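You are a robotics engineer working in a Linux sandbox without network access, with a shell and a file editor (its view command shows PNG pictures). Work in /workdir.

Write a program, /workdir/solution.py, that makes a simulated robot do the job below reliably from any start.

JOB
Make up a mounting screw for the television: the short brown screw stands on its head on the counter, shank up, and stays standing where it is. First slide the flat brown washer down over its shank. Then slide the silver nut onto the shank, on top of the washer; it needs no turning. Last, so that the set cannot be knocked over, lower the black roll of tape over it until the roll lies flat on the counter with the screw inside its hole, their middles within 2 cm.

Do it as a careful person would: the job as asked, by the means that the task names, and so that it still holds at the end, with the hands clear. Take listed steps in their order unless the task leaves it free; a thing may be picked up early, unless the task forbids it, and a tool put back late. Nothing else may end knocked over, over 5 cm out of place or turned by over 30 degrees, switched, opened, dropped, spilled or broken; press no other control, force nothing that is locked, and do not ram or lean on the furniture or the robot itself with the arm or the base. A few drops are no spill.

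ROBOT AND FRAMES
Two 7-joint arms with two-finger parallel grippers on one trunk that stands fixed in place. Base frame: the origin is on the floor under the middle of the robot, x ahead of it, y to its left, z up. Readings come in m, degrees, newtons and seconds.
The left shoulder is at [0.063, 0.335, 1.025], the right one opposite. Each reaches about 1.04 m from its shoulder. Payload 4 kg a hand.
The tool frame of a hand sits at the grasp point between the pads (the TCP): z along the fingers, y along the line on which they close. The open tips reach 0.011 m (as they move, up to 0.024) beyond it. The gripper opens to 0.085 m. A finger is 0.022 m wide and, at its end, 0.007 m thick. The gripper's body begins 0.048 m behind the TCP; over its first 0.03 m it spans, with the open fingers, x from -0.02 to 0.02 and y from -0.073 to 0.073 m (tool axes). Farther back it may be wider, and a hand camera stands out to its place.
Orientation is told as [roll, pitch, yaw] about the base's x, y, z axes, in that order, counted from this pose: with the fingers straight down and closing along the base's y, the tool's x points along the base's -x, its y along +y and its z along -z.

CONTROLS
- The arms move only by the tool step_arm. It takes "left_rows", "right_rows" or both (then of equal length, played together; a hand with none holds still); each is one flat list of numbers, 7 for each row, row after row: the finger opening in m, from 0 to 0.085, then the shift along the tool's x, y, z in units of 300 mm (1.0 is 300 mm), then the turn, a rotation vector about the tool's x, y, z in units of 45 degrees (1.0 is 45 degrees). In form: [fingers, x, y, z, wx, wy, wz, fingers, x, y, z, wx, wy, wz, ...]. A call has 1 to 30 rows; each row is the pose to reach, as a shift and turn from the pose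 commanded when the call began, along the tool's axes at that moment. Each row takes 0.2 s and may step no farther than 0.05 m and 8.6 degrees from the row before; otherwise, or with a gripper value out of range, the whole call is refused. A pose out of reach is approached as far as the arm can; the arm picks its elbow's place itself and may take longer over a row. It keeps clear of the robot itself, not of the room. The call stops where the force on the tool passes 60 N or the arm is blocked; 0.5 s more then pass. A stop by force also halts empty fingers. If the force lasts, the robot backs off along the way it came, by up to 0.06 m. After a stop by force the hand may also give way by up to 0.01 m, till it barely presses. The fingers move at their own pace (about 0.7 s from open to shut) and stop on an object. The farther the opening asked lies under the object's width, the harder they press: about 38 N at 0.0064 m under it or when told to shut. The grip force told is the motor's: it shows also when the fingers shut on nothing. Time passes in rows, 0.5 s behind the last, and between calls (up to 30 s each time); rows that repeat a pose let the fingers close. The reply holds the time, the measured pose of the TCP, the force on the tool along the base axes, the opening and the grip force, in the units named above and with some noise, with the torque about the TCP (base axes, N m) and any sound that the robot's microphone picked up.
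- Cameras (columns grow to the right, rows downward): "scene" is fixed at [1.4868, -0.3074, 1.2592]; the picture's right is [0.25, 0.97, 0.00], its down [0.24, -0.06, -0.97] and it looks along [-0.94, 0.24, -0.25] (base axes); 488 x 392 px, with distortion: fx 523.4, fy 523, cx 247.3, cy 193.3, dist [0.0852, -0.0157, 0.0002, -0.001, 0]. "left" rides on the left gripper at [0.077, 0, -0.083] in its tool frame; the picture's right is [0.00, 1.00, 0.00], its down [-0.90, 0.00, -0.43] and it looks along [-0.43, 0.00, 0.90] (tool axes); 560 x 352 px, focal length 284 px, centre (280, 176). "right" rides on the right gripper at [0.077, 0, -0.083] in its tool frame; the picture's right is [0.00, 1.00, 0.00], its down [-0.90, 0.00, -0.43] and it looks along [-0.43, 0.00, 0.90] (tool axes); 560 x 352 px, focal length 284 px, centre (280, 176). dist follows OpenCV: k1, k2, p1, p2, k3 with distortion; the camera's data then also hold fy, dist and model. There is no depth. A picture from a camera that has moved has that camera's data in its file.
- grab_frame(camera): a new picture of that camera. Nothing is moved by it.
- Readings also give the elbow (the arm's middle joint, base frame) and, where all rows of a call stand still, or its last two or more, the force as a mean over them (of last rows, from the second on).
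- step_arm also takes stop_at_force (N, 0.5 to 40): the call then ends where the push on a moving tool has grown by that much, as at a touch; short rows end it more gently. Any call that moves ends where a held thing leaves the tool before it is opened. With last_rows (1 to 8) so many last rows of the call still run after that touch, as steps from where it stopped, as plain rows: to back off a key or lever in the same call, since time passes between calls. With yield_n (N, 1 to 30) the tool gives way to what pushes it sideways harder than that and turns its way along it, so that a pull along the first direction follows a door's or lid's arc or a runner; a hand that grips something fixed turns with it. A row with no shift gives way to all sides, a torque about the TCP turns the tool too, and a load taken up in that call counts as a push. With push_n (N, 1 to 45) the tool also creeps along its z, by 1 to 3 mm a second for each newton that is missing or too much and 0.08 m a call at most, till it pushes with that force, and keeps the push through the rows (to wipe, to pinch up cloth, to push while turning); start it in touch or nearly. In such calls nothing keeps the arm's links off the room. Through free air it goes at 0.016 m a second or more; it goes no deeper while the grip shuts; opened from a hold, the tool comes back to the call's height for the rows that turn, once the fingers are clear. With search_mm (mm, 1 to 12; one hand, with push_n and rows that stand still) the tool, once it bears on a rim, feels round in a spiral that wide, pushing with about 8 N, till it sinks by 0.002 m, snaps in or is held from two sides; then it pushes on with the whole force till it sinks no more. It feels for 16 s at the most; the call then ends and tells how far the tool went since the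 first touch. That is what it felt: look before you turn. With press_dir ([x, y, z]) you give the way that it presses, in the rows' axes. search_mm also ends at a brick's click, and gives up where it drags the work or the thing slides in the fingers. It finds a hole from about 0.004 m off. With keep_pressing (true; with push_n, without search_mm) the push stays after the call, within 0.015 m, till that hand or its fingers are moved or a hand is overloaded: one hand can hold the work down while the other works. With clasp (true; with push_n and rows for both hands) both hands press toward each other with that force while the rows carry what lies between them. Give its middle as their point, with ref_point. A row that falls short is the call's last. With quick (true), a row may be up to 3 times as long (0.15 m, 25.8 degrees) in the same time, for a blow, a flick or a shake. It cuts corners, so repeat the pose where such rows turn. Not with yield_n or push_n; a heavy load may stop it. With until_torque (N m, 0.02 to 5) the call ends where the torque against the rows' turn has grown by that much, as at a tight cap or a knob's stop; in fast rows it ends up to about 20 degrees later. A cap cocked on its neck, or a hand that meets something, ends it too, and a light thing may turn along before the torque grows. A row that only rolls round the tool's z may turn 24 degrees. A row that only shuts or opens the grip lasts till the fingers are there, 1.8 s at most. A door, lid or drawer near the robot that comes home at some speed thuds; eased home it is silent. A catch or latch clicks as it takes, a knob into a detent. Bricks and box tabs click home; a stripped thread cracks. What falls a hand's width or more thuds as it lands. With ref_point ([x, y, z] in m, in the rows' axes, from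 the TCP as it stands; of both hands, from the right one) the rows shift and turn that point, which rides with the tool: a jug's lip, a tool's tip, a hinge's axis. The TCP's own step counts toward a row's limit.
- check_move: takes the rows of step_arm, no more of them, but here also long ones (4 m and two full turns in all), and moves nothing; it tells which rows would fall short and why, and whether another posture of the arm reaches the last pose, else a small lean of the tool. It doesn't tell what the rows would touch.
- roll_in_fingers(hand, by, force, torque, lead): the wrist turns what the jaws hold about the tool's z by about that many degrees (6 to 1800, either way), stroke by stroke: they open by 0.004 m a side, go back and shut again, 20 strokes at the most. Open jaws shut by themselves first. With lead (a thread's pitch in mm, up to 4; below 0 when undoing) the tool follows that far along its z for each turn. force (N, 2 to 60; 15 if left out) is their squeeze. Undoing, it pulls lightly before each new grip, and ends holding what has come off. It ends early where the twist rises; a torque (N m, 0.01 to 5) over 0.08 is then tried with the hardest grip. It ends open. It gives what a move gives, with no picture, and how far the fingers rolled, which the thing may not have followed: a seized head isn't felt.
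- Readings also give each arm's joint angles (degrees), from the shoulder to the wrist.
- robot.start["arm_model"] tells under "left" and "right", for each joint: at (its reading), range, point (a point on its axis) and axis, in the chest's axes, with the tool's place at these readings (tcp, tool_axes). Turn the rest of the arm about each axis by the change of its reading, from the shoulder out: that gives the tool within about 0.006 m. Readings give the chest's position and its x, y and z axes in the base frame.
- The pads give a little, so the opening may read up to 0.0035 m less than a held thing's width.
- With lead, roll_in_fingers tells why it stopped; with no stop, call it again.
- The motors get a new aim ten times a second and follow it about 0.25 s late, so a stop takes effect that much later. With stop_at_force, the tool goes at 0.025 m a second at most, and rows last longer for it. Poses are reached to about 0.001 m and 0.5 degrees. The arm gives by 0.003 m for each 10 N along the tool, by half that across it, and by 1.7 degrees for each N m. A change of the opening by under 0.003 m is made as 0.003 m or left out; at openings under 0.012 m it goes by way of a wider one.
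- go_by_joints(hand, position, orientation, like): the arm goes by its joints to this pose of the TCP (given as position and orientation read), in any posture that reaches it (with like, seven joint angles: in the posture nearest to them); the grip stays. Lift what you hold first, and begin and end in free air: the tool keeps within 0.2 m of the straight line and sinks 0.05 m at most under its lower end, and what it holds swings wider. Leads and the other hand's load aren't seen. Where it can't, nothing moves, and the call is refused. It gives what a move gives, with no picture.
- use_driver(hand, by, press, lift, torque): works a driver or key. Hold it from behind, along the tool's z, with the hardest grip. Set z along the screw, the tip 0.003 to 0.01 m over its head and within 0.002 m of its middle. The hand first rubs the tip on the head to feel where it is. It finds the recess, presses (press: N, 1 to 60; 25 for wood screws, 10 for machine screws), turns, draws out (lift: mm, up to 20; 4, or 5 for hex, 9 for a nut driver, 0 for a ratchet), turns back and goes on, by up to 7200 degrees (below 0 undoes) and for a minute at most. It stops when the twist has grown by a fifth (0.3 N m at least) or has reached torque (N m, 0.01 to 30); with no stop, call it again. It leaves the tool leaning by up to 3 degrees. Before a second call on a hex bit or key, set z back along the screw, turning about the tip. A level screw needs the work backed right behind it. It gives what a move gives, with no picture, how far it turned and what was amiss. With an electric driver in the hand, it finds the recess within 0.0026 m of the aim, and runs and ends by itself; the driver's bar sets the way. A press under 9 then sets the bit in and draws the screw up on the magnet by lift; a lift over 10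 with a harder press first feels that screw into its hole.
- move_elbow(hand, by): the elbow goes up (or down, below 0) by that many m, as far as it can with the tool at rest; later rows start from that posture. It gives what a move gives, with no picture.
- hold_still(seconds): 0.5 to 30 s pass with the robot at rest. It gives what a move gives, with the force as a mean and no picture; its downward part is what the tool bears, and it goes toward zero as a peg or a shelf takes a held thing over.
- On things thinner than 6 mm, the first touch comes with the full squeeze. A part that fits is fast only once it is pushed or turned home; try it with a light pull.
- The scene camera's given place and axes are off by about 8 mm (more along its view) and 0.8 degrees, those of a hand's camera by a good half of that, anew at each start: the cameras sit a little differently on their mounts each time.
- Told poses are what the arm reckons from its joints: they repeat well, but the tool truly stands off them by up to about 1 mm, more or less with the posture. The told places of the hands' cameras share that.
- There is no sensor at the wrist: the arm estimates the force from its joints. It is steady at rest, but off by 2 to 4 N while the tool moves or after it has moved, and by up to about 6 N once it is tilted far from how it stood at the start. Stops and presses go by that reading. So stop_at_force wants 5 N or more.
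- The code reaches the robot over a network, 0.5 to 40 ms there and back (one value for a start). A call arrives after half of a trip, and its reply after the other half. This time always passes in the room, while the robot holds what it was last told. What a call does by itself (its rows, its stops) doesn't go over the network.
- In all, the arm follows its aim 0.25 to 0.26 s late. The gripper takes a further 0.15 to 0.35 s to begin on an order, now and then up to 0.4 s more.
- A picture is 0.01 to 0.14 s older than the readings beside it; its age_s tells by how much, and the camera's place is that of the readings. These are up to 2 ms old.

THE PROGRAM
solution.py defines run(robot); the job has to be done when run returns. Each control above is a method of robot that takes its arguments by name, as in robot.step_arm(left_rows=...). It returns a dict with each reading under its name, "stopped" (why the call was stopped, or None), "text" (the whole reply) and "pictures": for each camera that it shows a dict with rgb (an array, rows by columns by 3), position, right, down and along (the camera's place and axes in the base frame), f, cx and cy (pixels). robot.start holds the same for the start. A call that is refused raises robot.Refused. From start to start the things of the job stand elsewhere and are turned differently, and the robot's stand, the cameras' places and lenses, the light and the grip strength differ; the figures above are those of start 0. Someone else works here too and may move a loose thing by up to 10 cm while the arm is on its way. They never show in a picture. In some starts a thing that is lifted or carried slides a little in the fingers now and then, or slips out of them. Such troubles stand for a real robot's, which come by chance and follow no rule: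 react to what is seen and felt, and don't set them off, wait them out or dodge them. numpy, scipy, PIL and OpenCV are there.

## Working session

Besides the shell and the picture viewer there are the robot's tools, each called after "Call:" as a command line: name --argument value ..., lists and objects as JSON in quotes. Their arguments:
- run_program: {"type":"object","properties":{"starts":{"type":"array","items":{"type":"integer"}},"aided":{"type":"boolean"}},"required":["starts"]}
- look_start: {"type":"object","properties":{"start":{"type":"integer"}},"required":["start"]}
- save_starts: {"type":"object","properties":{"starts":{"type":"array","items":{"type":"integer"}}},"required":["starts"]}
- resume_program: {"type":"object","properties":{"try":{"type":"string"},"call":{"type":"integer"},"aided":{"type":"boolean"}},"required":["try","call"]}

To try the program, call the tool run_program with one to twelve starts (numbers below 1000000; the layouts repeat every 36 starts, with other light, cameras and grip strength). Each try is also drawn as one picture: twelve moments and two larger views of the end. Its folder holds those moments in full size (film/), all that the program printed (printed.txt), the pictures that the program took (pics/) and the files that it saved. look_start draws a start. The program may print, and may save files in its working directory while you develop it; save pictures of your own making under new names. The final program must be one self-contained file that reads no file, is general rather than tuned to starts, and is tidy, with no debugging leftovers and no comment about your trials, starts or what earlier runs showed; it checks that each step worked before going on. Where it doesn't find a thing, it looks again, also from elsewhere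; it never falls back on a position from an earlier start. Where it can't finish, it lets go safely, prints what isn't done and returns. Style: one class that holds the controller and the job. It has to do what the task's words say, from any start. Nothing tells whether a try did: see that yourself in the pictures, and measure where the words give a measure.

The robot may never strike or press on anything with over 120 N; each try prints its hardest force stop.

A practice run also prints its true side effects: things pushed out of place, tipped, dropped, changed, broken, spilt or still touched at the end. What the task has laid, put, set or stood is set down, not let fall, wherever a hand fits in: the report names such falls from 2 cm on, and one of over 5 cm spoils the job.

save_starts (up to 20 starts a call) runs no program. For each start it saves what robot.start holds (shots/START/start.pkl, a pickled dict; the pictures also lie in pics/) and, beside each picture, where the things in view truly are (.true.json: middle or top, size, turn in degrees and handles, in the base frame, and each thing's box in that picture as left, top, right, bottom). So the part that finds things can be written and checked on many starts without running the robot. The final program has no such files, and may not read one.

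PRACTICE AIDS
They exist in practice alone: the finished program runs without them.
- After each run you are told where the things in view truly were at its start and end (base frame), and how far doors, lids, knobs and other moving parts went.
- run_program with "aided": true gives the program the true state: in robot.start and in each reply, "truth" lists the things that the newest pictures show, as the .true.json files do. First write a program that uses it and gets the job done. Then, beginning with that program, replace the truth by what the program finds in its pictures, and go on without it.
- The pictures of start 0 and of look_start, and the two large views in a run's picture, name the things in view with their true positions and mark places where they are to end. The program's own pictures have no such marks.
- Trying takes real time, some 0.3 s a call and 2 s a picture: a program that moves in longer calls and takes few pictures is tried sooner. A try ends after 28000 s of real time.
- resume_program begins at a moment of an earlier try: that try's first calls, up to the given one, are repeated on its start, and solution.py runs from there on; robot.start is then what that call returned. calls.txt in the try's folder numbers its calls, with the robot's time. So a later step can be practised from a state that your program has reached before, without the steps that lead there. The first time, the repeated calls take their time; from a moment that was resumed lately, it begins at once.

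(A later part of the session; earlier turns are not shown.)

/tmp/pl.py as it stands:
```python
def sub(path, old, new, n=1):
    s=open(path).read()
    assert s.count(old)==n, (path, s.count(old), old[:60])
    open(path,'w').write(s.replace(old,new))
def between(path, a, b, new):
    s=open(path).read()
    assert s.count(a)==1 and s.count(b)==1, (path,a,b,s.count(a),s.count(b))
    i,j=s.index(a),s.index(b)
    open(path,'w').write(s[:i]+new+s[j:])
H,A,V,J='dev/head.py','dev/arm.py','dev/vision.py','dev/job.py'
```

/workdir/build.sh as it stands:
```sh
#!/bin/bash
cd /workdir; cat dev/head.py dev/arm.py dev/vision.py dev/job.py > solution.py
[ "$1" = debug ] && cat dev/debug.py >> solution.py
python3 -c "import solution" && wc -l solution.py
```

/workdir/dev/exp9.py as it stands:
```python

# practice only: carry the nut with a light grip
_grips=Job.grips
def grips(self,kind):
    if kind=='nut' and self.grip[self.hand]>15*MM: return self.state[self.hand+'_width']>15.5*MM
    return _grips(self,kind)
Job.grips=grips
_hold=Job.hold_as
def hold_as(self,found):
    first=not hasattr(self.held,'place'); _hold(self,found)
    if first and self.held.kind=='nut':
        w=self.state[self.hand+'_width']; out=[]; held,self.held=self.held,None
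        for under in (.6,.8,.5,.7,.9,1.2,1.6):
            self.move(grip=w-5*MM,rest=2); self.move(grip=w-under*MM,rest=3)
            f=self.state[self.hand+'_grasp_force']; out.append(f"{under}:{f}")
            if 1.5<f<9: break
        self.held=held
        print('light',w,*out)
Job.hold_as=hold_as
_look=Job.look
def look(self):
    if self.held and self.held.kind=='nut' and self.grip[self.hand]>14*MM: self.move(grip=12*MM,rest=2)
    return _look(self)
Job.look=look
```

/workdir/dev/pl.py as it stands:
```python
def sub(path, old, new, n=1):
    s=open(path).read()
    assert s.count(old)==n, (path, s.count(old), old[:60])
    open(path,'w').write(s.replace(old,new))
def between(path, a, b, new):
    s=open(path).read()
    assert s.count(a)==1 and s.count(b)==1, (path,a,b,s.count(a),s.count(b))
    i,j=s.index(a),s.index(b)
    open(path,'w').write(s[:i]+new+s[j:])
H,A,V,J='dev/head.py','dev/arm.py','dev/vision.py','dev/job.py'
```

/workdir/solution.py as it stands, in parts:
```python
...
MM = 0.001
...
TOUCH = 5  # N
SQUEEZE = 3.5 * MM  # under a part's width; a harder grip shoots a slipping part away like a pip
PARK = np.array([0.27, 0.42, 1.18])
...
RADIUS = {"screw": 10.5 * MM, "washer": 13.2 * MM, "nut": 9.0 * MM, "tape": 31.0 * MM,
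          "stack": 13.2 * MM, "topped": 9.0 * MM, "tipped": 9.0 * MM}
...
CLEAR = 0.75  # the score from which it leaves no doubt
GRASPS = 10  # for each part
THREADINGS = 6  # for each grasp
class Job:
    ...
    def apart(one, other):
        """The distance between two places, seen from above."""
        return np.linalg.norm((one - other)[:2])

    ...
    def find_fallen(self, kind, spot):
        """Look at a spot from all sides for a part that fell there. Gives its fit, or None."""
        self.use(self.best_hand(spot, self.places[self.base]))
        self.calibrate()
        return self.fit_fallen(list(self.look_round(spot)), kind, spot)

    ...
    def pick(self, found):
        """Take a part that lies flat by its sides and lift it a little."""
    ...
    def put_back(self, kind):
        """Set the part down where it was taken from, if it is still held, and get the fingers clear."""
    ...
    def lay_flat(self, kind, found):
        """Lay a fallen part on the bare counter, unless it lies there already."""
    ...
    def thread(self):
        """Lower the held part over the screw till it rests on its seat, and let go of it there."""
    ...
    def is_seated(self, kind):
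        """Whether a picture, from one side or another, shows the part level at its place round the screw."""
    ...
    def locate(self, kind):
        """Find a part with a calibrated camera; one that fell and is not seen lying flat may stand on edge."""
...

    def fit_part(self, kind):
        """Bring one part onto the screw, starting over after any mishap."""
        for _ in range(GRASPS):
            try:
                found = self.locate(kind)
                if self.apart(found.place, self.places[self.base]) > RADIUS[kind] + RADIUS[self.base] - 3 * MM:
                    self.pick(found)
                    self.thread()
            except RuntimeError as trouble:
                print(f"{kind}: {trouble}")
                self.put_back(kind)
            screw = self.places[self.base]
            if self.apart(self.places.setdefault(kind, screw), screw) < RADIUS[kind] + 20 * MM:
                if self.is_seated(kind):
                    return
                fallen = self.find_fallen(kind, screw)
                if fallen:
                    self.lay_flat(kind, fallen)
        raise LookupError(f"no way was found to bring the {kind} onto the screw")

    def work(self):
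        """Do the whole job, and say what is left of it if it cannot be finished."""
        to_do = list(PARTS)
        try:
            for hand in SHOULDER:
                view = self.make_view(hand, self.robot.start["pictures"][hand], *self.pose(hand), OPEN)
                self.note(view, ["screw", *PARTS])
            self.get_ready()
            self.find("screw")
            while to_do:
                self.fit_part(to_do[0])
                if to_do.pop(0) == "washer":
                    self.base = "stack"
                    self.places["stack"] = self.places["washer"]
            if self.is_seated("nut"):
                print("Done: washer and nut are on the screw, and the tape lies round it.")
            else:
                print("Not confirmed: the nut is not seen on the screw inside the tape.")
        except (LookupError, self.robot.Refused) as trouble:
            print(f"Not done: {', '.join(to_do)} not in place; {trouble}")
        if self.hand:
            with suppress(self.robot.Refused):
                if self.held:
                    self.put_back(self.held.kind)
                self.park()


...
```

```bash
cd /workdir; rm dev/exp9.py; cat > /tmp/p6.py <<'EOF'
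exec(open('/workdir/dev/pl.py').read())
sub(H,"SQUEEZE = 3.5 * MM  # under a part's width; a harder grip shoots a slipping part away like a pip","SQUEEZE = 5 * MM  # how far under a part's width the fingers are told to shut")
between(J,"    def fit_part(self, kind):","    def work(self):",'''    def attempt(self, kind):
        """Take a part from wherever it is toward its seat. Tells whether it was already there."""
        screw = self.places[self.base]
        if kind in self.places and self.apart(self.places[kind], screw) < RADIUS[kind] + 20 * MM:
            if self.is_seated(kind):
                return True
            fallen = self.find_fallen(kind, screw)
            if fallen:
                self.lay_flat(kind, fallen)
        found = self.locate(kind)
        if self.apart(found.place, self.places[self.base]) > RADIUS[kind] + RADIUS[self.base] - 3 * MM:
            self.pick(found)
            self.thread()
        return False

    def fit_part(self, kind):
        """Bring one part onto the screw and see it there, starting over after any mishap."""
        for _ in range(ATTEMPTS):
            try:
                if self.attempt(kind):
                    return
            except RuntimeError as trouble:
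                print(f"{kind}: {trouble}")
                self.put_back(kind)
        raise LookupError(f"no way was found to bring the {kind} onto the screw")

''')
sub(H,"GRASPS = 10  # for each part","ATTEMPTS = 12  # for each part")
EOF
python3 /tmp/p6.py; ./build.sh; awk 'length>120{print FILENAME": "FNR": "length}' solution.py; python3 -m pyflakes solution.py 2>&1 | head; sed -n '/ finding$/,$p' solution.py
```

```text
918 solution.py
solution.py: 474: 122
solution.py: 521: 121
solution.py: 620: 125
solution.py: 840: 121
python3.13: No module named pyflakes
    # ------------------------------------------------------------------ finding

    def note(self, view, kinds):
        """Keep the likely places of these parts that a picture shows."""
        for kind in kinds:
            self.hints[kind] += [found for found in self.detect(view, kind) if found.score > SURE - 0.1]

    def inspect(self, kind, place):
        """Look at a place from close by, and if need be from one side too. Gives the part's fit there, or None."""
        for swing in (0, 35):
            view = self.look_at(place, swing)
            found = self.fit_on_counter(view, kind, place, 18 * MM)
            if found.score > SURE:
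                return found
            self.note(view, [kind])
            if found.score < 0.35:
                break
        return None

    def find(self, kind):
        """Search the counter for a part till a close look shows it, beginning where it was seen last."""
        lookouts = [np.r_[spot, COUNTER] for spot in LOOKOUTS]
        last = self.places.pop(kind, None)
        if last is not None:
            lookouts = [last] + sorted(lookouts, key=lambda spot: np.linalg.norm(spot - last))
            self.hints[kind] = []
        screw = [] if kind == self.base else [self.places[self.base]]
        in_vain = []
        while True:
            hints = [hint for hint in self.hints[kind]
                     if sum(np.linalg.norm(hint.place - place) < 12 * MM for place in in_vain) <= (hint.score > CLEAR)]
            if hints and len(in_vain) < len(LOOKOUTS):
                hint = max(hints, key=lambda hint: hint.score)
                self.hints[kind] = [other for other in hints if np.linalg.norm(other.place - hint.place) > 12 * MM]
                self.use(self.best_hand(hint.place, *screw))
                found = self.inspect(kind, hint.place)
                if found:
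                    self.places[kind] = found.place
                    return found
                in_vain.append(hint.place)
                if hint.score > CLEAR:
                    lookouts.insert(0, hint.place)
            elif lookouts:
                self.use(self.best_hand(lookouts[0]))
                wanted = {kind, *(part for part in PARTS if part not in self.places)}
                self.note(self.look_over(lookouts.pop(0)), wanted)
            else:
                raise LookupError(f"the {kind} is nowhere to be seen")

    def find_fallen(self, kind, spot):
        """Look at a spot from all sides for a part that fell there. Gives its fit, or None."""
        self.use(self.best_hand(spot, self.places[self.base]))
        self.calibrate()
        return self.fit_fallen(list(self.look_round(spot)), kind, spot)

    def find_standing(self, kind, place):
        """Look for a part that stands on edge near the place where it fell. Gives its fit, or None."""
        spots = [self.places[self.base]]
        self.use(self.best_hand(place, *spots))
        for view in (self.look_over(place), *self.look_round(place)):
            for spot in self.candidates(view, kind, standing=True)[:3]:
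                if self.apart(spot, place) < 0.12 and all(self.apart(spot, other) > 15 * MM for other in spots):
                    spots.append(spot)
        return next(filter(None, (self.find_fallen(kind, spot) for spot in spots[1:] + spots[:1])), None)

    def calibrate(self):
        """Work out how the camera sits on the working hand, from pictures of the screw from all sides."""
        hand, place = self.hand, self.places[self.base]
        if hand in self.calibrated:
            return
        heading = self.bearing(place - SHOULDER[hand])
        self.rise(WORK_HEIGHT)
        fits = []
        for swing, ahead, aside, above in ((0, 0, 0, 60), (-70, 0, 0, 0), (-70, -70, 0, 0), (0, -30, 60, 0),
                                           (0, -30, -60, 0), (70, -70, 0, 0), (70, 0, 0, 0), (0, 0, 0, 0)):
            spot = place + self.turn("z", heading + swing) @ [ahead, aside, above] * MM
            lean = self.least_lean(hand, spot)
            self.move(spot + (45 + lean) * MM * UP, self.attitude(heading, lean) @ self.turn("z", -swing), grip=OPEN)
            fits.append(self.fit(self.look(), self.base, place, window=18 * MM, depth=20 * MM))
        middle = 5.5 * MM * UP

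        def errors(guess, good):
            misses = []
            for found in good:
                seen, expected = ((point + middle - eye) @ axes for point, (eye, axes) in (
                    (found.place, self.camera(found.view)), (np.r_[guess[6:], COUNTER], self.camera(found.view, guess[:6]))))
                misses += list((expected[:2] / expected[2] - seen[:2] / seen[2]) * found.view.f / 0.3)
            return np.r_[misses, guess[:3] / (6 * MM), guess[3:6] / 0.008]

        for _ in range(3):
            good = [found for found in fits if found.score > SURE]
            solved = least_squares(errors, np.r_[self.mount[hand], place[:2]], x_scale=MM, loss="soft_l1", args=(good,))
            self.mount[hand], place = solved.x[:6], np.r_[solved.x[6:], COUNTER]
            fits = [self.fit(found.view, self.base, place, window=0) for found in fits]
        if sum(found.score > SURE and np.linalg.norm(found.place - place) < MM for found in fits) < 6:
            self.mount[hand] = np.zeros(6)
            self.find(self.base)
            raise RuntimeError("the pictures of the screw disagree")
        self.places[self.base] = place
        self.calibrated.add(hand)

    # ------------------------------------------------------------------ handling

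    def stance(self, place, *leans):
        """The heading nearest to the arm's line with which the hand works at place with these leans."""
        line = self.bearing(place - SHOULDER[self.hand])
        return next((line + swing for swing in (0, 20, -20, 40, -40, 60, -60)
                     if all(self.reaches(self.hand, place, line + swing, lean) for lean in leans)), line)

    def plan_grasp(self, found):
        """Heading and lean that take a part by two flats, clear of the screw, and reach the screw as well."""
        part, screw = PARTS[found.kind], self.places[self.base]
        line = self.bearing(found.place - SHOULDER[self.hand])
        pitch = 60 if found.kind == "nut" else 15
        first = (self.flats(found) + 90 - line) % pitch if found.kind == "nut" else 0

        def lean_for(swing):
            return max(self.least_lean(self.hand, found.place, swing), self.least_lean(self.hand, screw))

        def effort(swing):
            x, y, _ = np.abs((screw - found.place) @ self.turn("z", line + swing))
            finger = np.array([FINGER_SIDE + 0.3 * MM * lean_for(swing), 6 * MM])
            room = np.linalg.norm(np.maximum(np.abs([x, y - (part.width + part.spare) / 2 - 6 * MM]) - finger, 0))
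            return abs(swing) + 3 * lean_for(swing) + 30 * max(RADIUS[self.base] + 6 * MM - room, 0) / MM

        swing = min((swing for swing in np.arange(first - 180, 180, pitch) if abs(swing) < 110), key=effort)
        return line + swing, min(lean_for(swing), 68)

    def grasp_point(self, kind, place, heading, lean):
        """The TCP's place when the fingers grip a part with their lowest corners on the counter."""
        tips = self.turn("z", heading) @ [min(0.7 * lean, 6.5) * MM, 0, FINGER_SIDE * np.sin(np.radians(lean))]
        return place + tips - self.attitude(heading, lean)[:, 2] * self.tip(PARTS[kind].width)

    def grasp(self, kind, place, heading, lean):
        """Feel for the counter round a part and shut the fingers on it. Gives the heading at which they hold it."""
        part = PARTS[kind]
        opening = part.width + part.spare
        point = self.grasp_point(kind, place, heading, lean)
        growth = (self.tip(part.width) - self.tip(opening)) * np.cos(np.radians(lean))
        self.move(point + (6 * MM - growth) * UP, speed=0.025, feel=True)
        self.move(point - (growth + 8 * MM) * UP, speed=0.01, feel=True)
        floor = self.pose(self.hand)[0][2] + growth - point[2]
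        if abs(floor) > 2.2 * MM:
            raise RuntimeError("the fingers did not come down on the counter")
        # A grip on two corners is wider than one on two flats, and lets the part swivel.
        for swing in part.swings:
            if swing:
                self.move(grip=opening, rest=3)
            self.move(self.grasp_point(kind, place, heading + swing, lean) + (floor + part.clearance) * UP,
                      self.attitude(heading + swing, lean))
            self.move(grip=part.width - SQUEEZE, rest=4)
            if self.state[self.hand + "_width"] < part.width + 0.2 * MM:
                break
        return heading + swing

    def pick(self, found):
        """Take a part that lies flat by its sides and lift it a little."""
        kind, part = found.kind, PARTS[found.kind]
        heading, lean = self.plan_grasp(found)
        self.move(self.grasp_point(kind, found.place, heading, lean) + CARRY_HEIGHT * UP,
                  self.attitude(heading, lean), grip=part.width + part.spare, rest=2)
        found = self.fit_on_counter(self.look(), kind, found.place, 6 * MM)
        if found.score < LIKELY:
            raise RuntimeError("it is no longer where it was")
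        heading = self.grasp(kind, found.place, heading, lean)
        if not self.grips(kind):
            raise RuntimeError("the fingers did not take it")
        view = self.look()
        gripped = self.fit(view, kind, found.place, found.axes, window=5 * MM)
        found = gripped if gripped.score > LIKELY else SimpleNamespace(view=view, place=found.place, axes=found.axes)
        # What lies close to the screw is drawn away first, lest its edge catch under the head.
        away = found.place - self.places[self.base]
        shift = away * max((RADIUS[kind] + RADIUS[self.base] + 8 * MM) / np.linalg.norm(away) - 1, 0)
        self.held = SimpleNamespace(kind=kind, home=found.place + shift, home_heading=heading, heading=heading,
                                    lean=lean)
        self.hold_as(found)
        if shift.any():
            self.carry(self.held.home + MM * UP, speed=0.02)
        self.carry(self.held.home + CARRY_HEIGHT * UP, speed=0.06)

    def hold_as(self, found):
        """Keep a fit of the held part as its pose in the hand."""
        self.held.place = found.view.axes.T @ (found.place - found.view.place)
        self.held.axes = found.view.axes.T @ found.axes

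    def held_pose(self):
        place, axes = self.pose(self.hand)
        return place + axes @ self.held.place, axes @ self.held.axes

    def carrying_pose(self, target, tilt=0.0):
        """The tool's pose with the middle of the held part's underside at target and its far side tilted up."""
        axes = self.attitude(self.held.heading, self.held.lean)
        upright = -self.attitude(self.held.heading, tilt)[:, 2]
        axes = Rotation.align_vectors(upright, axes @ self.held.axes[:, 2])[0].as_matrix() @ axes
        return target - axes @ self.held.place, axes

    def carry(self, target, tilt=0.0, **options):
        self.move(*self.carrying_pose(target, tilt), **options)

    def release(self, kind):
        """Open the fingers a little and draw them up and away."""
        if self.held:
            self.places[kind] = np.r_[self.held_pose()[0][:2], COUNTER]
            self.held = None
        self.move(grip=max(PARTS[kind].width + PARTS[kind].spare, self.grip[self.hand]), rest=4)
        self.rise(WORK_HEIGHT)

    def put_back(self, kind):
        """Set the part down where it was taken from, if it is still held, and get the fingers clear."""
        with suppress(RuntimeError):
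            if self.held:
                self.carry(np.r_[self.held_pose()[0][:2], COUNTER + CARRY_HEIGHT + 8 * MM], speed=0.03)
                self.held.heading = self.held.home_heading
                self.carry(self.held.home + (CARRY_HEIGHT + 8 * MM) * UP)
                self.carry(self.held.home - 6 * MM * UP, speed=0.012, feel=True)
        self.release(kind)

    def lay_flat(self, kind, found):
        """Lay a fallen part on the bare counter, unless it lies there already."""
        part, screw = PARTS[kind], self.places[self.base]
        tilt, gap = self.slant(found.axes), self.apart(found.middle, screw) - RADIUS[kind] - RADIUS[self.base]
        place = self.places[kind] = np.r_[found.middle[:2], COUNTER]
        if tilt < 10 and gap > -3 * MM:
            return
        if gap < 15 * MM:
            self.places[kind] = self.free_spot(self.look_at(screw), kind)
        # The fingers take it at the two ends of its level diameter, with their edges nearest to the screw.
        away, normal = found.middle - screw, found.axes[:, 2] * [1, 1, 0]
        outward = self.bearing(away if tilt < 10 else normal * np.sign(normal @ away))
        line, lean = self.bearing(place - SHOULDER[self.hand]), min(self.least_lean(self.hand, place), 60)
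        axes = self.attitude(line, lean) @ self.turn("z", 90 - (outward - line + 90) % 180)
        reach = self.tip(part.width)
        point = found.middle + self.turn("z", outward) @ [7 * MM, 0, -3 * MM] - axes[:, 2] * reach
        height = COUNTER + CARRY_HEIGHT + reach + RADIUS[kind] * np.sin(np.radians(tilt))
        self.rise(height + 15 * MM - COUNTER)
        self.move(np.r_[point[:2], height + 15 * MM], axes, grip=part.width + part.spare + 2 * MM)
        self.move(point, speed=0.025, feel=True)
        self.move(grip=part.width - SQUEEZE, rest=4)
        if abs(self.state[self.hand + "_width"] - part.width) < 5 * MM:
            self.move(np.r_[point[:2], height], speed=0.03)
            # What stood upright is set down at a slant, so that it topples.
            axes = self.attitude(line, lean + (0 if tilt < 75 else 45 if lean < 25 else -45))
            point = self.places[kind] - axes[:, 2] * reach
            self.move(np.r_[point[:2], height], axes, speed=0.1)
            self.move(point, speed=0.025, feel=True)
        self.release(kind)

    def measure_held(self, view):
        """Measure anew how the part sits in the fingers."""
        kind = self.held.kind
        found = self.fit(view, kind, *self.held_pose(), window=5 * MM, depth=4 * MM * (kind == "tape"), tilt=0.1)
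        if found.score < LIKELY or self.slant(found.axes) > 12:
            raise RuntimeError("it has shifted in the fingers")
        self.hold_as(found)

    def take_aim(self):
        """Hold the part just short of the screw and measure both in one picture. Gives the screw's place."""
        held, screw = self.held, self.places[self.base]
        entry = PARTS[held.kind].entry
        held.heading = self.stance(screw, *(held.lean + tilt for *_, tilt in entry))
        short = [-RADIUS[held.kind] - 16 * MM, 0, SHANK_TOP + (entry[0][2] + 2) * MM]
        self.carry(screw + self.turn("z", held.heading) @ short)
        view = self.look()
        self.measure_held(view)
        found = self.fit_on_counter(view, self.base, screw, 6 * MM)
        if found.score < SURE:
            self.put_back(held.kind)
            self.find(self.base)
            raise RuntimeError("the screw is no longer where it was")
        self.places[self.base] = found.place
        return found.place

    def enter(self, tip, entry):
        """Lead the held part's hole onto the tip of the shank. Tells whether it went on."""
        ahead = self.turn("z", self.held.heading)[:, 0]
        rows, *columns = np.transpose(entry)
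        path = zip(*(np.interp(np.arange(rows[-1] + 1), rows, column) for column in columns))
        poses = [self.carrying_pose(tip + (x * ahead + z * UP) * MM, tilt) for x, z, tilt in path]
        self.move(*poses[0], speed=0.03, rest=1)
        self.follow(poses[1:])
        return self.held_pose()[0][2] < tip[2] - 2 * MM

    def thread(self):
        """Lower the held part over the screw till it rests on its seat, and let go of it there."""
        kind, part = self.held.kind, PARTS[self.held.kind]
        for attempt in range(THREADINGS):
            screw = self.take_aim()
            # Later attempts spiral out round the measured place.
            spread = min(0.8 * part.play, 1.5 * MM) * np.sqrt(max(attempt - 1, 0))
            entered = self.enter(screw + self.turn("z", 137.5 * attempt) @ [spread, 0, SHANK_TOP], part.entry)
            over = np.r_[self.held_pose()[0][:2], COUNTER]
            if entered:
                for _ in range(2):
                    self.carry(over + (part.seat - 4 * MM) * UP, speed=0.008, feel=True)
                    if self.held_pose()[0][2] < COUNTER + part.seat + 2.5 * MM:
                        self.release(kind)
                        return
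            self.carry(over + (SHANK_TOP + (part.entry[0][2] + 2) * MM) * UP, speed=0.02)
        raise RuntimeError("it does not go over the shank")

    def is_seated(self, kind):
        """Whether a picture, from one side or another, shows the part level at its place round the screw."""
        part, screw = PARTS[kind], self.places[self.base]
        for view in self.look_round(screw):
            found = self.fit(view, part.seated, screw, window=part.play + 3 * MM, tilt=0.1 * (kind == "tape"))
            if found.score > SURE and self.slant(found.axes) < 4 and self.apart(found.place, screw) < part.play + 3 * MM:
                return True
        return False

    # ------------------------------------------------------------------ the job

    def locate(self, kind):
        """Find a part with a calibrated camera; one that fell and is not seen lying flat may stand on edge."""
        last = self.places.get(kind)
        try:
            found = self.find(kind)
        except LookupError:
            fallen = last is not None and self.find_standing(kind, last)
            if not fallen:
                raise
            self.lay_flat(kind, fallen)
            raise RuntimeError("it had to be laid flat") from None
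        if self.hand not in self.calibrated:
            self.calibrate()
            found = self.inspect(kind, found.place)
        if not found:
            raise RuntimeError("it is no longer where it was")
        return found

    def attempt(self, kind):
        """Take a part from wherever it is toward its seat. Tells whether it was already there."""
        screw = self.places[self.base]
        if kind in self.places and self.apart(self.places[kind], screw) < RADIUS[kind] + 20 * MM:
            if self.is_seated(kind):
                return True
            fallen = self.find_fallen(kind, screw)
            if fallen:
                self.lay_flat(kind, fallen)
        found = self.locate(kind)
        if self.apart(found.place, self.places[self.base]) > RADIUS[kind] + RADIUS[self.base] - 3 * MM:
            self.pick(found)
            self.thread()
        return False

    def fit_part(self, kind):
        """Bring one part onto the screw and see it there, starting over after any mishap."""
        for _ in range(ATTEMPTS):
            try:
                if self.attempt(kind):
                    return
            except RuntimeError as trouble:
                print(f"{kind}: {trouble}")
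                self.put_back(kind)
        raise LookupError(f"no way was found to bring the {kind} onto the screw")

    def work(self):
        """Do the whole job, and say what is left of it if it cannot be finished."""
        to_do = list(PARTS)
        try:
            for hand in SHOULDER:
                view = self.make_view(hand, self.robot.start["pictures"][hand], *self.pose(hand), OPEN)
                self.note(view, ["screw", *PARTS])
            self.get_ready()
            self.find("screw")
            while to_do:
                self.fit_part(to_do[0])
                if to_do.pop(0) == "washer":
                    self.base = "stack"
                    self.places["stack"] = self.places["washer"]
            if self.is_seated("nut"):
                print("Done: washer and nut are on the screw, and the tape lies round it.")
            else:
                print("Not confirmed: the nut is not seen on the screw inside the tape.")
        except (LookupError, self.robot.Refused) as trouble:
            print(f"Not done: {', '.join(to_do)} not in place; {trouble}")
        if self.hand:
            with suppress(self.robot.Refused):
                if self.held:
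                    self.put_back(self.held.kind)
                self.park()


def run(robot):
    Job(robot).work()
```

```bash
cd /workdir && cat build.sh && wc -l solution.py dev/*.py && cat dev/head.py dev/arm.py
```

```text
#!/bin/bash
cd /workdir; cat dev/head.py dev/arm.py dev/vision.py dev/job.py > solution.py
[ "$1" = debug ] && cat dev/debug.py >> solution.py
python3 -c "import solution" && wc -l solution.py
   918 solution.py
   177 dev/arm.py
    50 dev/arm_old.py
    60 dev/ba1.py
    39 dev/base.py
    70 dev/debug.py
    31 dev/e1.py
    44 dev/e2.py
    34 dev/e3.py
    27 dev/e4.py
    73 dev/e5.py
    20 dev/e6.py
    30 dev/e7.py
    29 dev/exp1.py
    33 dev/exp2.py
    28 dev/exp3.py
    26 dev/exp4.py
    32 dev/exp5.py
    25 dev/exp6.py
    16 dev/exp7.py
    20 dev/exp8.py
    60 dev/head.py
   385 dev/job.py
    10 dev/pl.py
     9 dev/reach.py
    26 dev/rect.py
    18 dev/scores.py
    14 dev/seat_scores.py
    17 dev/slides.py
    20 dev/t_alpha.py
    19 dev/t_ba.py
    14 dev/t_close.py
    19 dev/t_detect.py
    13 dev/t_edge.py
    32 dev/t_fallen.py
    18 dev/t_flip.py
    14 dev/t_flip2.py
    15 dev/t_held.py
    25 dev/t_held2.py
    24 dev/t_held3.py
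    19 dev/t_moves.py
    21 dev/t_nut.py
    12 dev/t_odd.py
    15 dev/t_odd2.py
    12 dev/t_rad.py
    14 dev/t_reach.py
    12 dev/t_seat.py
    25 dev/t_set.py
     9 dev/t_show.py
    20 dev/t_side.py
    16 dev/t_stand.py
    22 dev/t_yaw.py
   296 dev/vision.py
   195 dev/vision_old.py
    28 dev/vlib.py
  3250 total
"""Slide a washer and a nut onto a standing screw, then lay a roll of tape round it."""
from contextlib import suppress
from types import SimpleNamespace

import cv2
import numpy as np
from scipy.optimize import least_squares
from scipy.spatial.transform import Rotation

MM = 0.001
UP = np.array([0.0, 0.0, 1.0])

# The robot.
SHOULDER = {"left": np.array([0.063, 0.335, 1.025]), "right": np.array([0.063, -0.335, 1.025])}
SPAN = (0.28, 0.715)  # usable distance from the shoulder to the wrist
WRIST = 0.309  # from the wrist to the TCP
OPEN = 0.085
FINGER_SIDE = 11 * MM
TOUCH = 5  # N
SQUEEZE = 5 * MM  # how far under a part's width the fingers are told to shut
PARK = np.array([0.27, 0.42, 1.18])
MOUNT_PLACE = np.array([0.077, 0.0, -0.0825])
MOUNT_AXES = np.array([[0.0, 1.0, 0.0], [-0.9028, 0.0, -0.43], [-0.43, 0.0, 0.9028]]).T
BLEED = 0.1  # px; how much an edge in a picture tends to creep toward its dark side

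# The work.
COUNTER = 0.9
PARTS_AREA = ((0.28, -0.5), (0.8, 0.5))
TAPE_AREA = ((0.3, -0.5), (1.05, 0.45))
LOOKOUTS = ((0.47, 0.2), (0.47, -0.22), (0.68, -0.22), (0.85, -0.2), (0.68, 0.18), (0.55, 0.0),
            (0.4, -0.08), (0.42, -0.36), (0.62, -0.36), (0.78, -0.03), (0.6, 0.33), (0.4, 0.36))
WORK_HEIGHT = 62 * MM  # of the TCP over the counter, where the fingers clear all that lies there
SHANK_TOP = 21.7 * MM
CARRY_HEIGHT = 28 * MM  # of a carried part's underside
# What is looked for: the parts, the washer on the screw (stack), the nut on that (topped) or on its side (tipped).
RADIUS = {"screw": 10.5 * MM, "washer": 13.2 * MM, "nut": 9.0 * MM, "tape": 31.0 * MM,
          "stack": 13.2 * MM, "topped": 9.0 * MM, "tipped": 9.0 * MM}
LOBES = {"screw": 10, "washer": 10, "nut": 6, "stack": 10, "topped": 6}
# Ways onto the shank's tip, as (row, mm ahead of it, mm over it, degrees of tilt). The washer's hole has less play
# than the arm has scatter, so it is hooked over the tip at a slant and then levelled, which centres it.
STRAIGHT = ((0, 0.0, 5.0, 0), (5, 0.0, -3.4, 0), (6, 0.0, -3.4, 0))
FROM_ABOVE = ((0, 0.0, 11.0, 0), (5, 0.0, -3.4, 0), (6, 0.0, -3.4, 0))
HOOKED = ((0, -2.0, 4.0, 28), (3, -2.0, 0.2, 28), (8, 1.2, -0.4, 28), (13, 2.1, -0.8, 15), (17, 2.6, -1.7, 5),
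          (20, 0.8, -3.4, 0))
# width: across its flats; spare: extra opening round it; clearance: of the finger tips over the counter;
# swings: turns of the hand (degrees) that find two flats; seat: height of its underside at the end;
# play: between its hole and what goes through that; seated: the model that shows it there.
PARTS = {
    "washer": SimpleNamespace(width=25.6 * MM, height=2.5 * MM, spare=8.5 * MM, clearance=-0.5 * MM,
                              swings=(0, 10, -10), seat=5.3 * MM, play=0.4 * MM, entry=HOOKED, seated="stack"),
    "nut": SimpleNamespace(width=16.6 * MM, height=8.0 * MM, spare=11 * MM, clearance=1.6 * MM,
                           swings=(0, 20, -20), seat=8.3 * MM, play=1.3 * MM, entry=STRAIGHT, seated="topped"),
    "tape": SimpleNamespace(width=61.0 * MM, height=19.0 * MM, spare=20 * MM, clearance=3.0 * MM,
                            swings=(0,), seat=0.0, play=7.0 * MM, entry=FROM_ABOVE, seated="tape"),
}
LIKELY = 0.4  # the score from which a fit is believed where the part is known to be
SURE = 0.6  # the score from which it is believed anywhere
CLEAR = 0.75  # the score from which it leaves no doubt
ATTEMPTS = 12  # for each part
THREADINGS = 6  # for each grasp


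class Job:
    """The controller of the two arms and the job that they do."""

    def __init__(self, robot):
        self.robot = robot
        self.state = dict(robot.start)
        self.aim = {hand: self.pose(hand) for hand in SHOULDER}
        self.grip = dict.fromkeys(SHOULDER, OPEN)
        self.mount = {hand: np.zeros(6) for hand in SHOULDER}
        self.calibrated = set()
        self.hand = None
        self.held = None
        self.base = "screw"  # becomes "stack" once the washer hides the screw's head
        self.places = {}
        self.hints = {kind: [] for kind in RADIUS}

    # ------------------------------------------------------------------ arms

    @staticmethod
    def turn(axis, degrees):
        return Rotation.from_euler(axis, degrees, degrees=True).as_matrix()

    @staticmethod
    def bearing(vector):
        return np.degrees(np.arctan2(vector[1], vector[0]))

    @staticmethod
    def apart(one, other):
        """The distance between two places, seen from above."""
        return np.linalg.norm((one - other)[:2])

    @staticmethod
    def slant(axes):
        return np.degrees(np.arccos(np.clip(axes[2, 2], -1, 1)))

    @staticmethod
    def tip(opening):
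        """How far the finger tips reach beyond the TCP; they swing on links."""
        return np.sqrt(0.057 ** 2 - (opening / 2 - 6 * MM) ** 2) - 32.8 * MM

    def attitude(self, heading, lean=0.0):
        """Tool axes with the camera toward heading and the fingers leaning out that way (degrees)."""
        return self.turn("z", heading) @ self.turn("y", -lean) @ np.diag([1.0, -1.0, -1.0])

    def pose(self, hand):
        axes = Rotation.from_euler("xyz", self.state[hand + "_orientation"], degrees=True).as_matrix()
        return np.array(self.state[hand + "_position"]), axes @ np.diag([-1.0, 1.0, -1.0])

    def reaches(self, hand, place, heading, lean):
        wrist = place + WORK_HEIGHT * UP - WRIST * self.attitude(heading, lean)[:, 2]
        return SPAN[0] < np.linalg.norm(wrist - SHOULDER[hand]) < SPAN[1]

    def least_lean(self, hand, place, swing=0.0):
        """The least lean at which the hand can work at place, heading swing degrees off its arm's line."""
        heading = self.bearing(place - SHOULDER[hand]) + swing
        return next((lean for lean in range(0, 70, 2) if self.reaches(hand, place, heading, lean)), 90)

    def follow(self, poses, feel=False):
        """Take the working hand through poses, one for each row; with feel, only till it touches."""
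        hand = self.hand
        start, start_axes = self.aim[hand]
        rows = []
        for place, axes in poses:
            twist = Rotation.from_matrix(start_axes.T @ axes).as_rotvec(degrees=True)
            rows += [self.grip[hand], *(start_axes.T @ (place - start) / 0.3).tolist(), *(twist / 45).tolist()]
        options = {"stop_at_force": TOUCH} if feel else {}
        self.state.update(self.robot.step_arm(**{hand + "_rows": rows}, **options))
        stopped = self.state["stopped"] or ""
        reached, reached_axes = self.pose(hand)
        place, axes = poses[-1]
        if "row's line" in stopped:
            way = place - start
            place = start + way * np.clip((reached - start) @ way / max(way @ way, 1e-12), 0, 1)
        elif stopped or np.linalg.norm(reached - place) > 4 * MM:
            place, axes = reached, reached_axes
        self.aim[hand] = place, axes
        if self.held and ("left the tool" in stopped or not self.grips(self.held.kind)):
            self.places[self.held.kind] = np.r_[self.held_pose()[0][:2], COUNTER]
            self.held = None
            raise RuntimeError("it slipped out of the fingers")

    def move(self, place=None, axes=None, grip=None, speed=0.2, feel=False, rest=0):
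        """Take the working hand straight to a pose, and let it rest there for so many rows."""
        start, start_axes = self.aim[self.hand]
        shift = np.zeros(3) if place is None else place - start
        twist = Rotation.from_matrix(np.eye(3) if axes is None else axes @ start_axes.T).as_rotvec()
        if grip is not None:
            self.grip[self.hand] = grip
        count = max(np.linalg.norm(shift) / (0.2 * speed), np.degrees(np.linalg.norm(twist)) / 8)
        count = int(np.clip(np.ceil(count), 1, 30 - rest))
        shares = np.r_[np.arange(1, count + 1) / count, np.ones(rest)]
        self.follow([(start + share * shift, Rotation.from_rotvec(share * twist).as_matrix() @ start_axes)
                     for share in shares], feel)

    def grips(self, kind):
        return (abs(self.state[self.hand + "_width"] - PARTS[kind].width) < 3.5 * MM
                and self.state[self.hand + "_grasp_force"] > 2)

    def rise(self, height):
        """Go straight up till the tool is that high over the counter."""
        place = self.aim[self.hand][0]
        if place[2] < COUNTER + height - 2 * MM:
            self.move(np.r_[place[:2], COUNTER + height], speed=0.1)

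    def park(self):
        self.rise(WORK_HEIGHT)
        place = PARK * np.array([1, np.sign(SHOULDER[self.hand][1]), 1])
        self.move(place, self.attitude(self.bearing(place - SHOULDER[self.hand])), grip=OPEN)

    def use(self, hand):
        """Make this the working hand, with the other one out of its way."""
        if self.hand not in (None, hand):
            self.park()
        self.hand = hand

    def get_ready(self):
        """Park both hands with the elbows up and the wrists in the middle of their range."""
        for self.hand, shoulder in SHOULDER.items():
            side = np.sign(shoulder[1])
            place = PARK * np.array([1, side, 1]) + 0.04 * UP
            heading = self.bearing(place - shoulder)
            self.rise(place[2] - COUNTER)
            self.move(place)
            for _ in range(4):
                with suppress(self.robot.Refused):
                    self.state.update(self.robot.go_by_joints(
                        hand=self.hand, position=place.tolist(), orientation=[0.0, 0.0, float(heading % 360 - 180)],
                        like=[float(-side * heading), 0.0, 0.0, 80.0, 0.0, 100.0, 0.0]))
                    self.aim[self.hand] = place, self.attitude(heading)
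                    break
                unwind = np.clip(self.state[self.hand + "_joint angles"][-1], -60, 60)
                self.move(place - 0.04 * UP, self.turn("z", unwind) @ self.aim[self.hand][1])
        self.hand = None

    def look(self):
        """A picture with the working hand at rest; that is also the time to match its aim to its readings."""
        self.state.update(self.robot.hold_still(seconds=0.5))
        (place, axes), (aim, aim_axes) = self.pose(self.hand), self.aim[self.hand]
        self.aim[self.hand] = place + 0.6 * np.clip(aim - place, -MM, MM), aim_axes
        picture = self.robot.grab_frame(camera=self.hand)["pictures"][self.hand]
        return self.make_view(self.hand, picture, place, axes, self.state[self.hand + "_width"])

    def best_hand(self, *places):
        """The hand that reaches all these places with the least lean."""
        def effort(hand):
            lean = max(self.least_lean(hand, place) for place in places)
            return lean + 10 * max(np.linalg.norm(place - SHOULDER[hand]) for place in places) - (hand == self.hand)
        return min(SHOULDER, key=effort)

    def look_over(self, place):
        """A picture from high up with the camera looking straight down, as near to place as it gets."""
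        self.rise(WORK_HEIGHT)
        shoulder = SHOULDER[self.hand]
        heading = self.bearing(place - shoulder)
        distance = np.clip(np.linalg.norm((place - shoulder)[:2]) - 0.04, 0.36, 0.74)
        spot = shoulder + self.turn("z", heading) @ [distance, 0, COUNTER + 0.16 - shoulder[2]]
        self.move(spot, self.attitude(heading, 25), grip=OPEN)
        return self.look()

    def look_at(self, place, swing=0.0):
        """A picture from close by, with place between the open fingers."""
        self.rise(WORK_HEIGHT)
        lean = min(self.least_lean(self.hand, place), 60)
        axes = self.attitude(self.bearing(place - SHOULDER[self.hand]), lean) @ self.turn("z", swing)
        self.move(place + axes[:, 2] * WORK_HEIGHT / axes[2, 2], axes, grip=OPEN)
        return self.look()

    def look_round(self, place):
        """Pictures of a place from three sides, each taken only when it is asked for."""
        yield self.look_at(place)
        front = self.aim[self.hand]
        for swing in (120, -120):
            view = self.look_at(place, swing)
            self.move(*front)
            yield view
```

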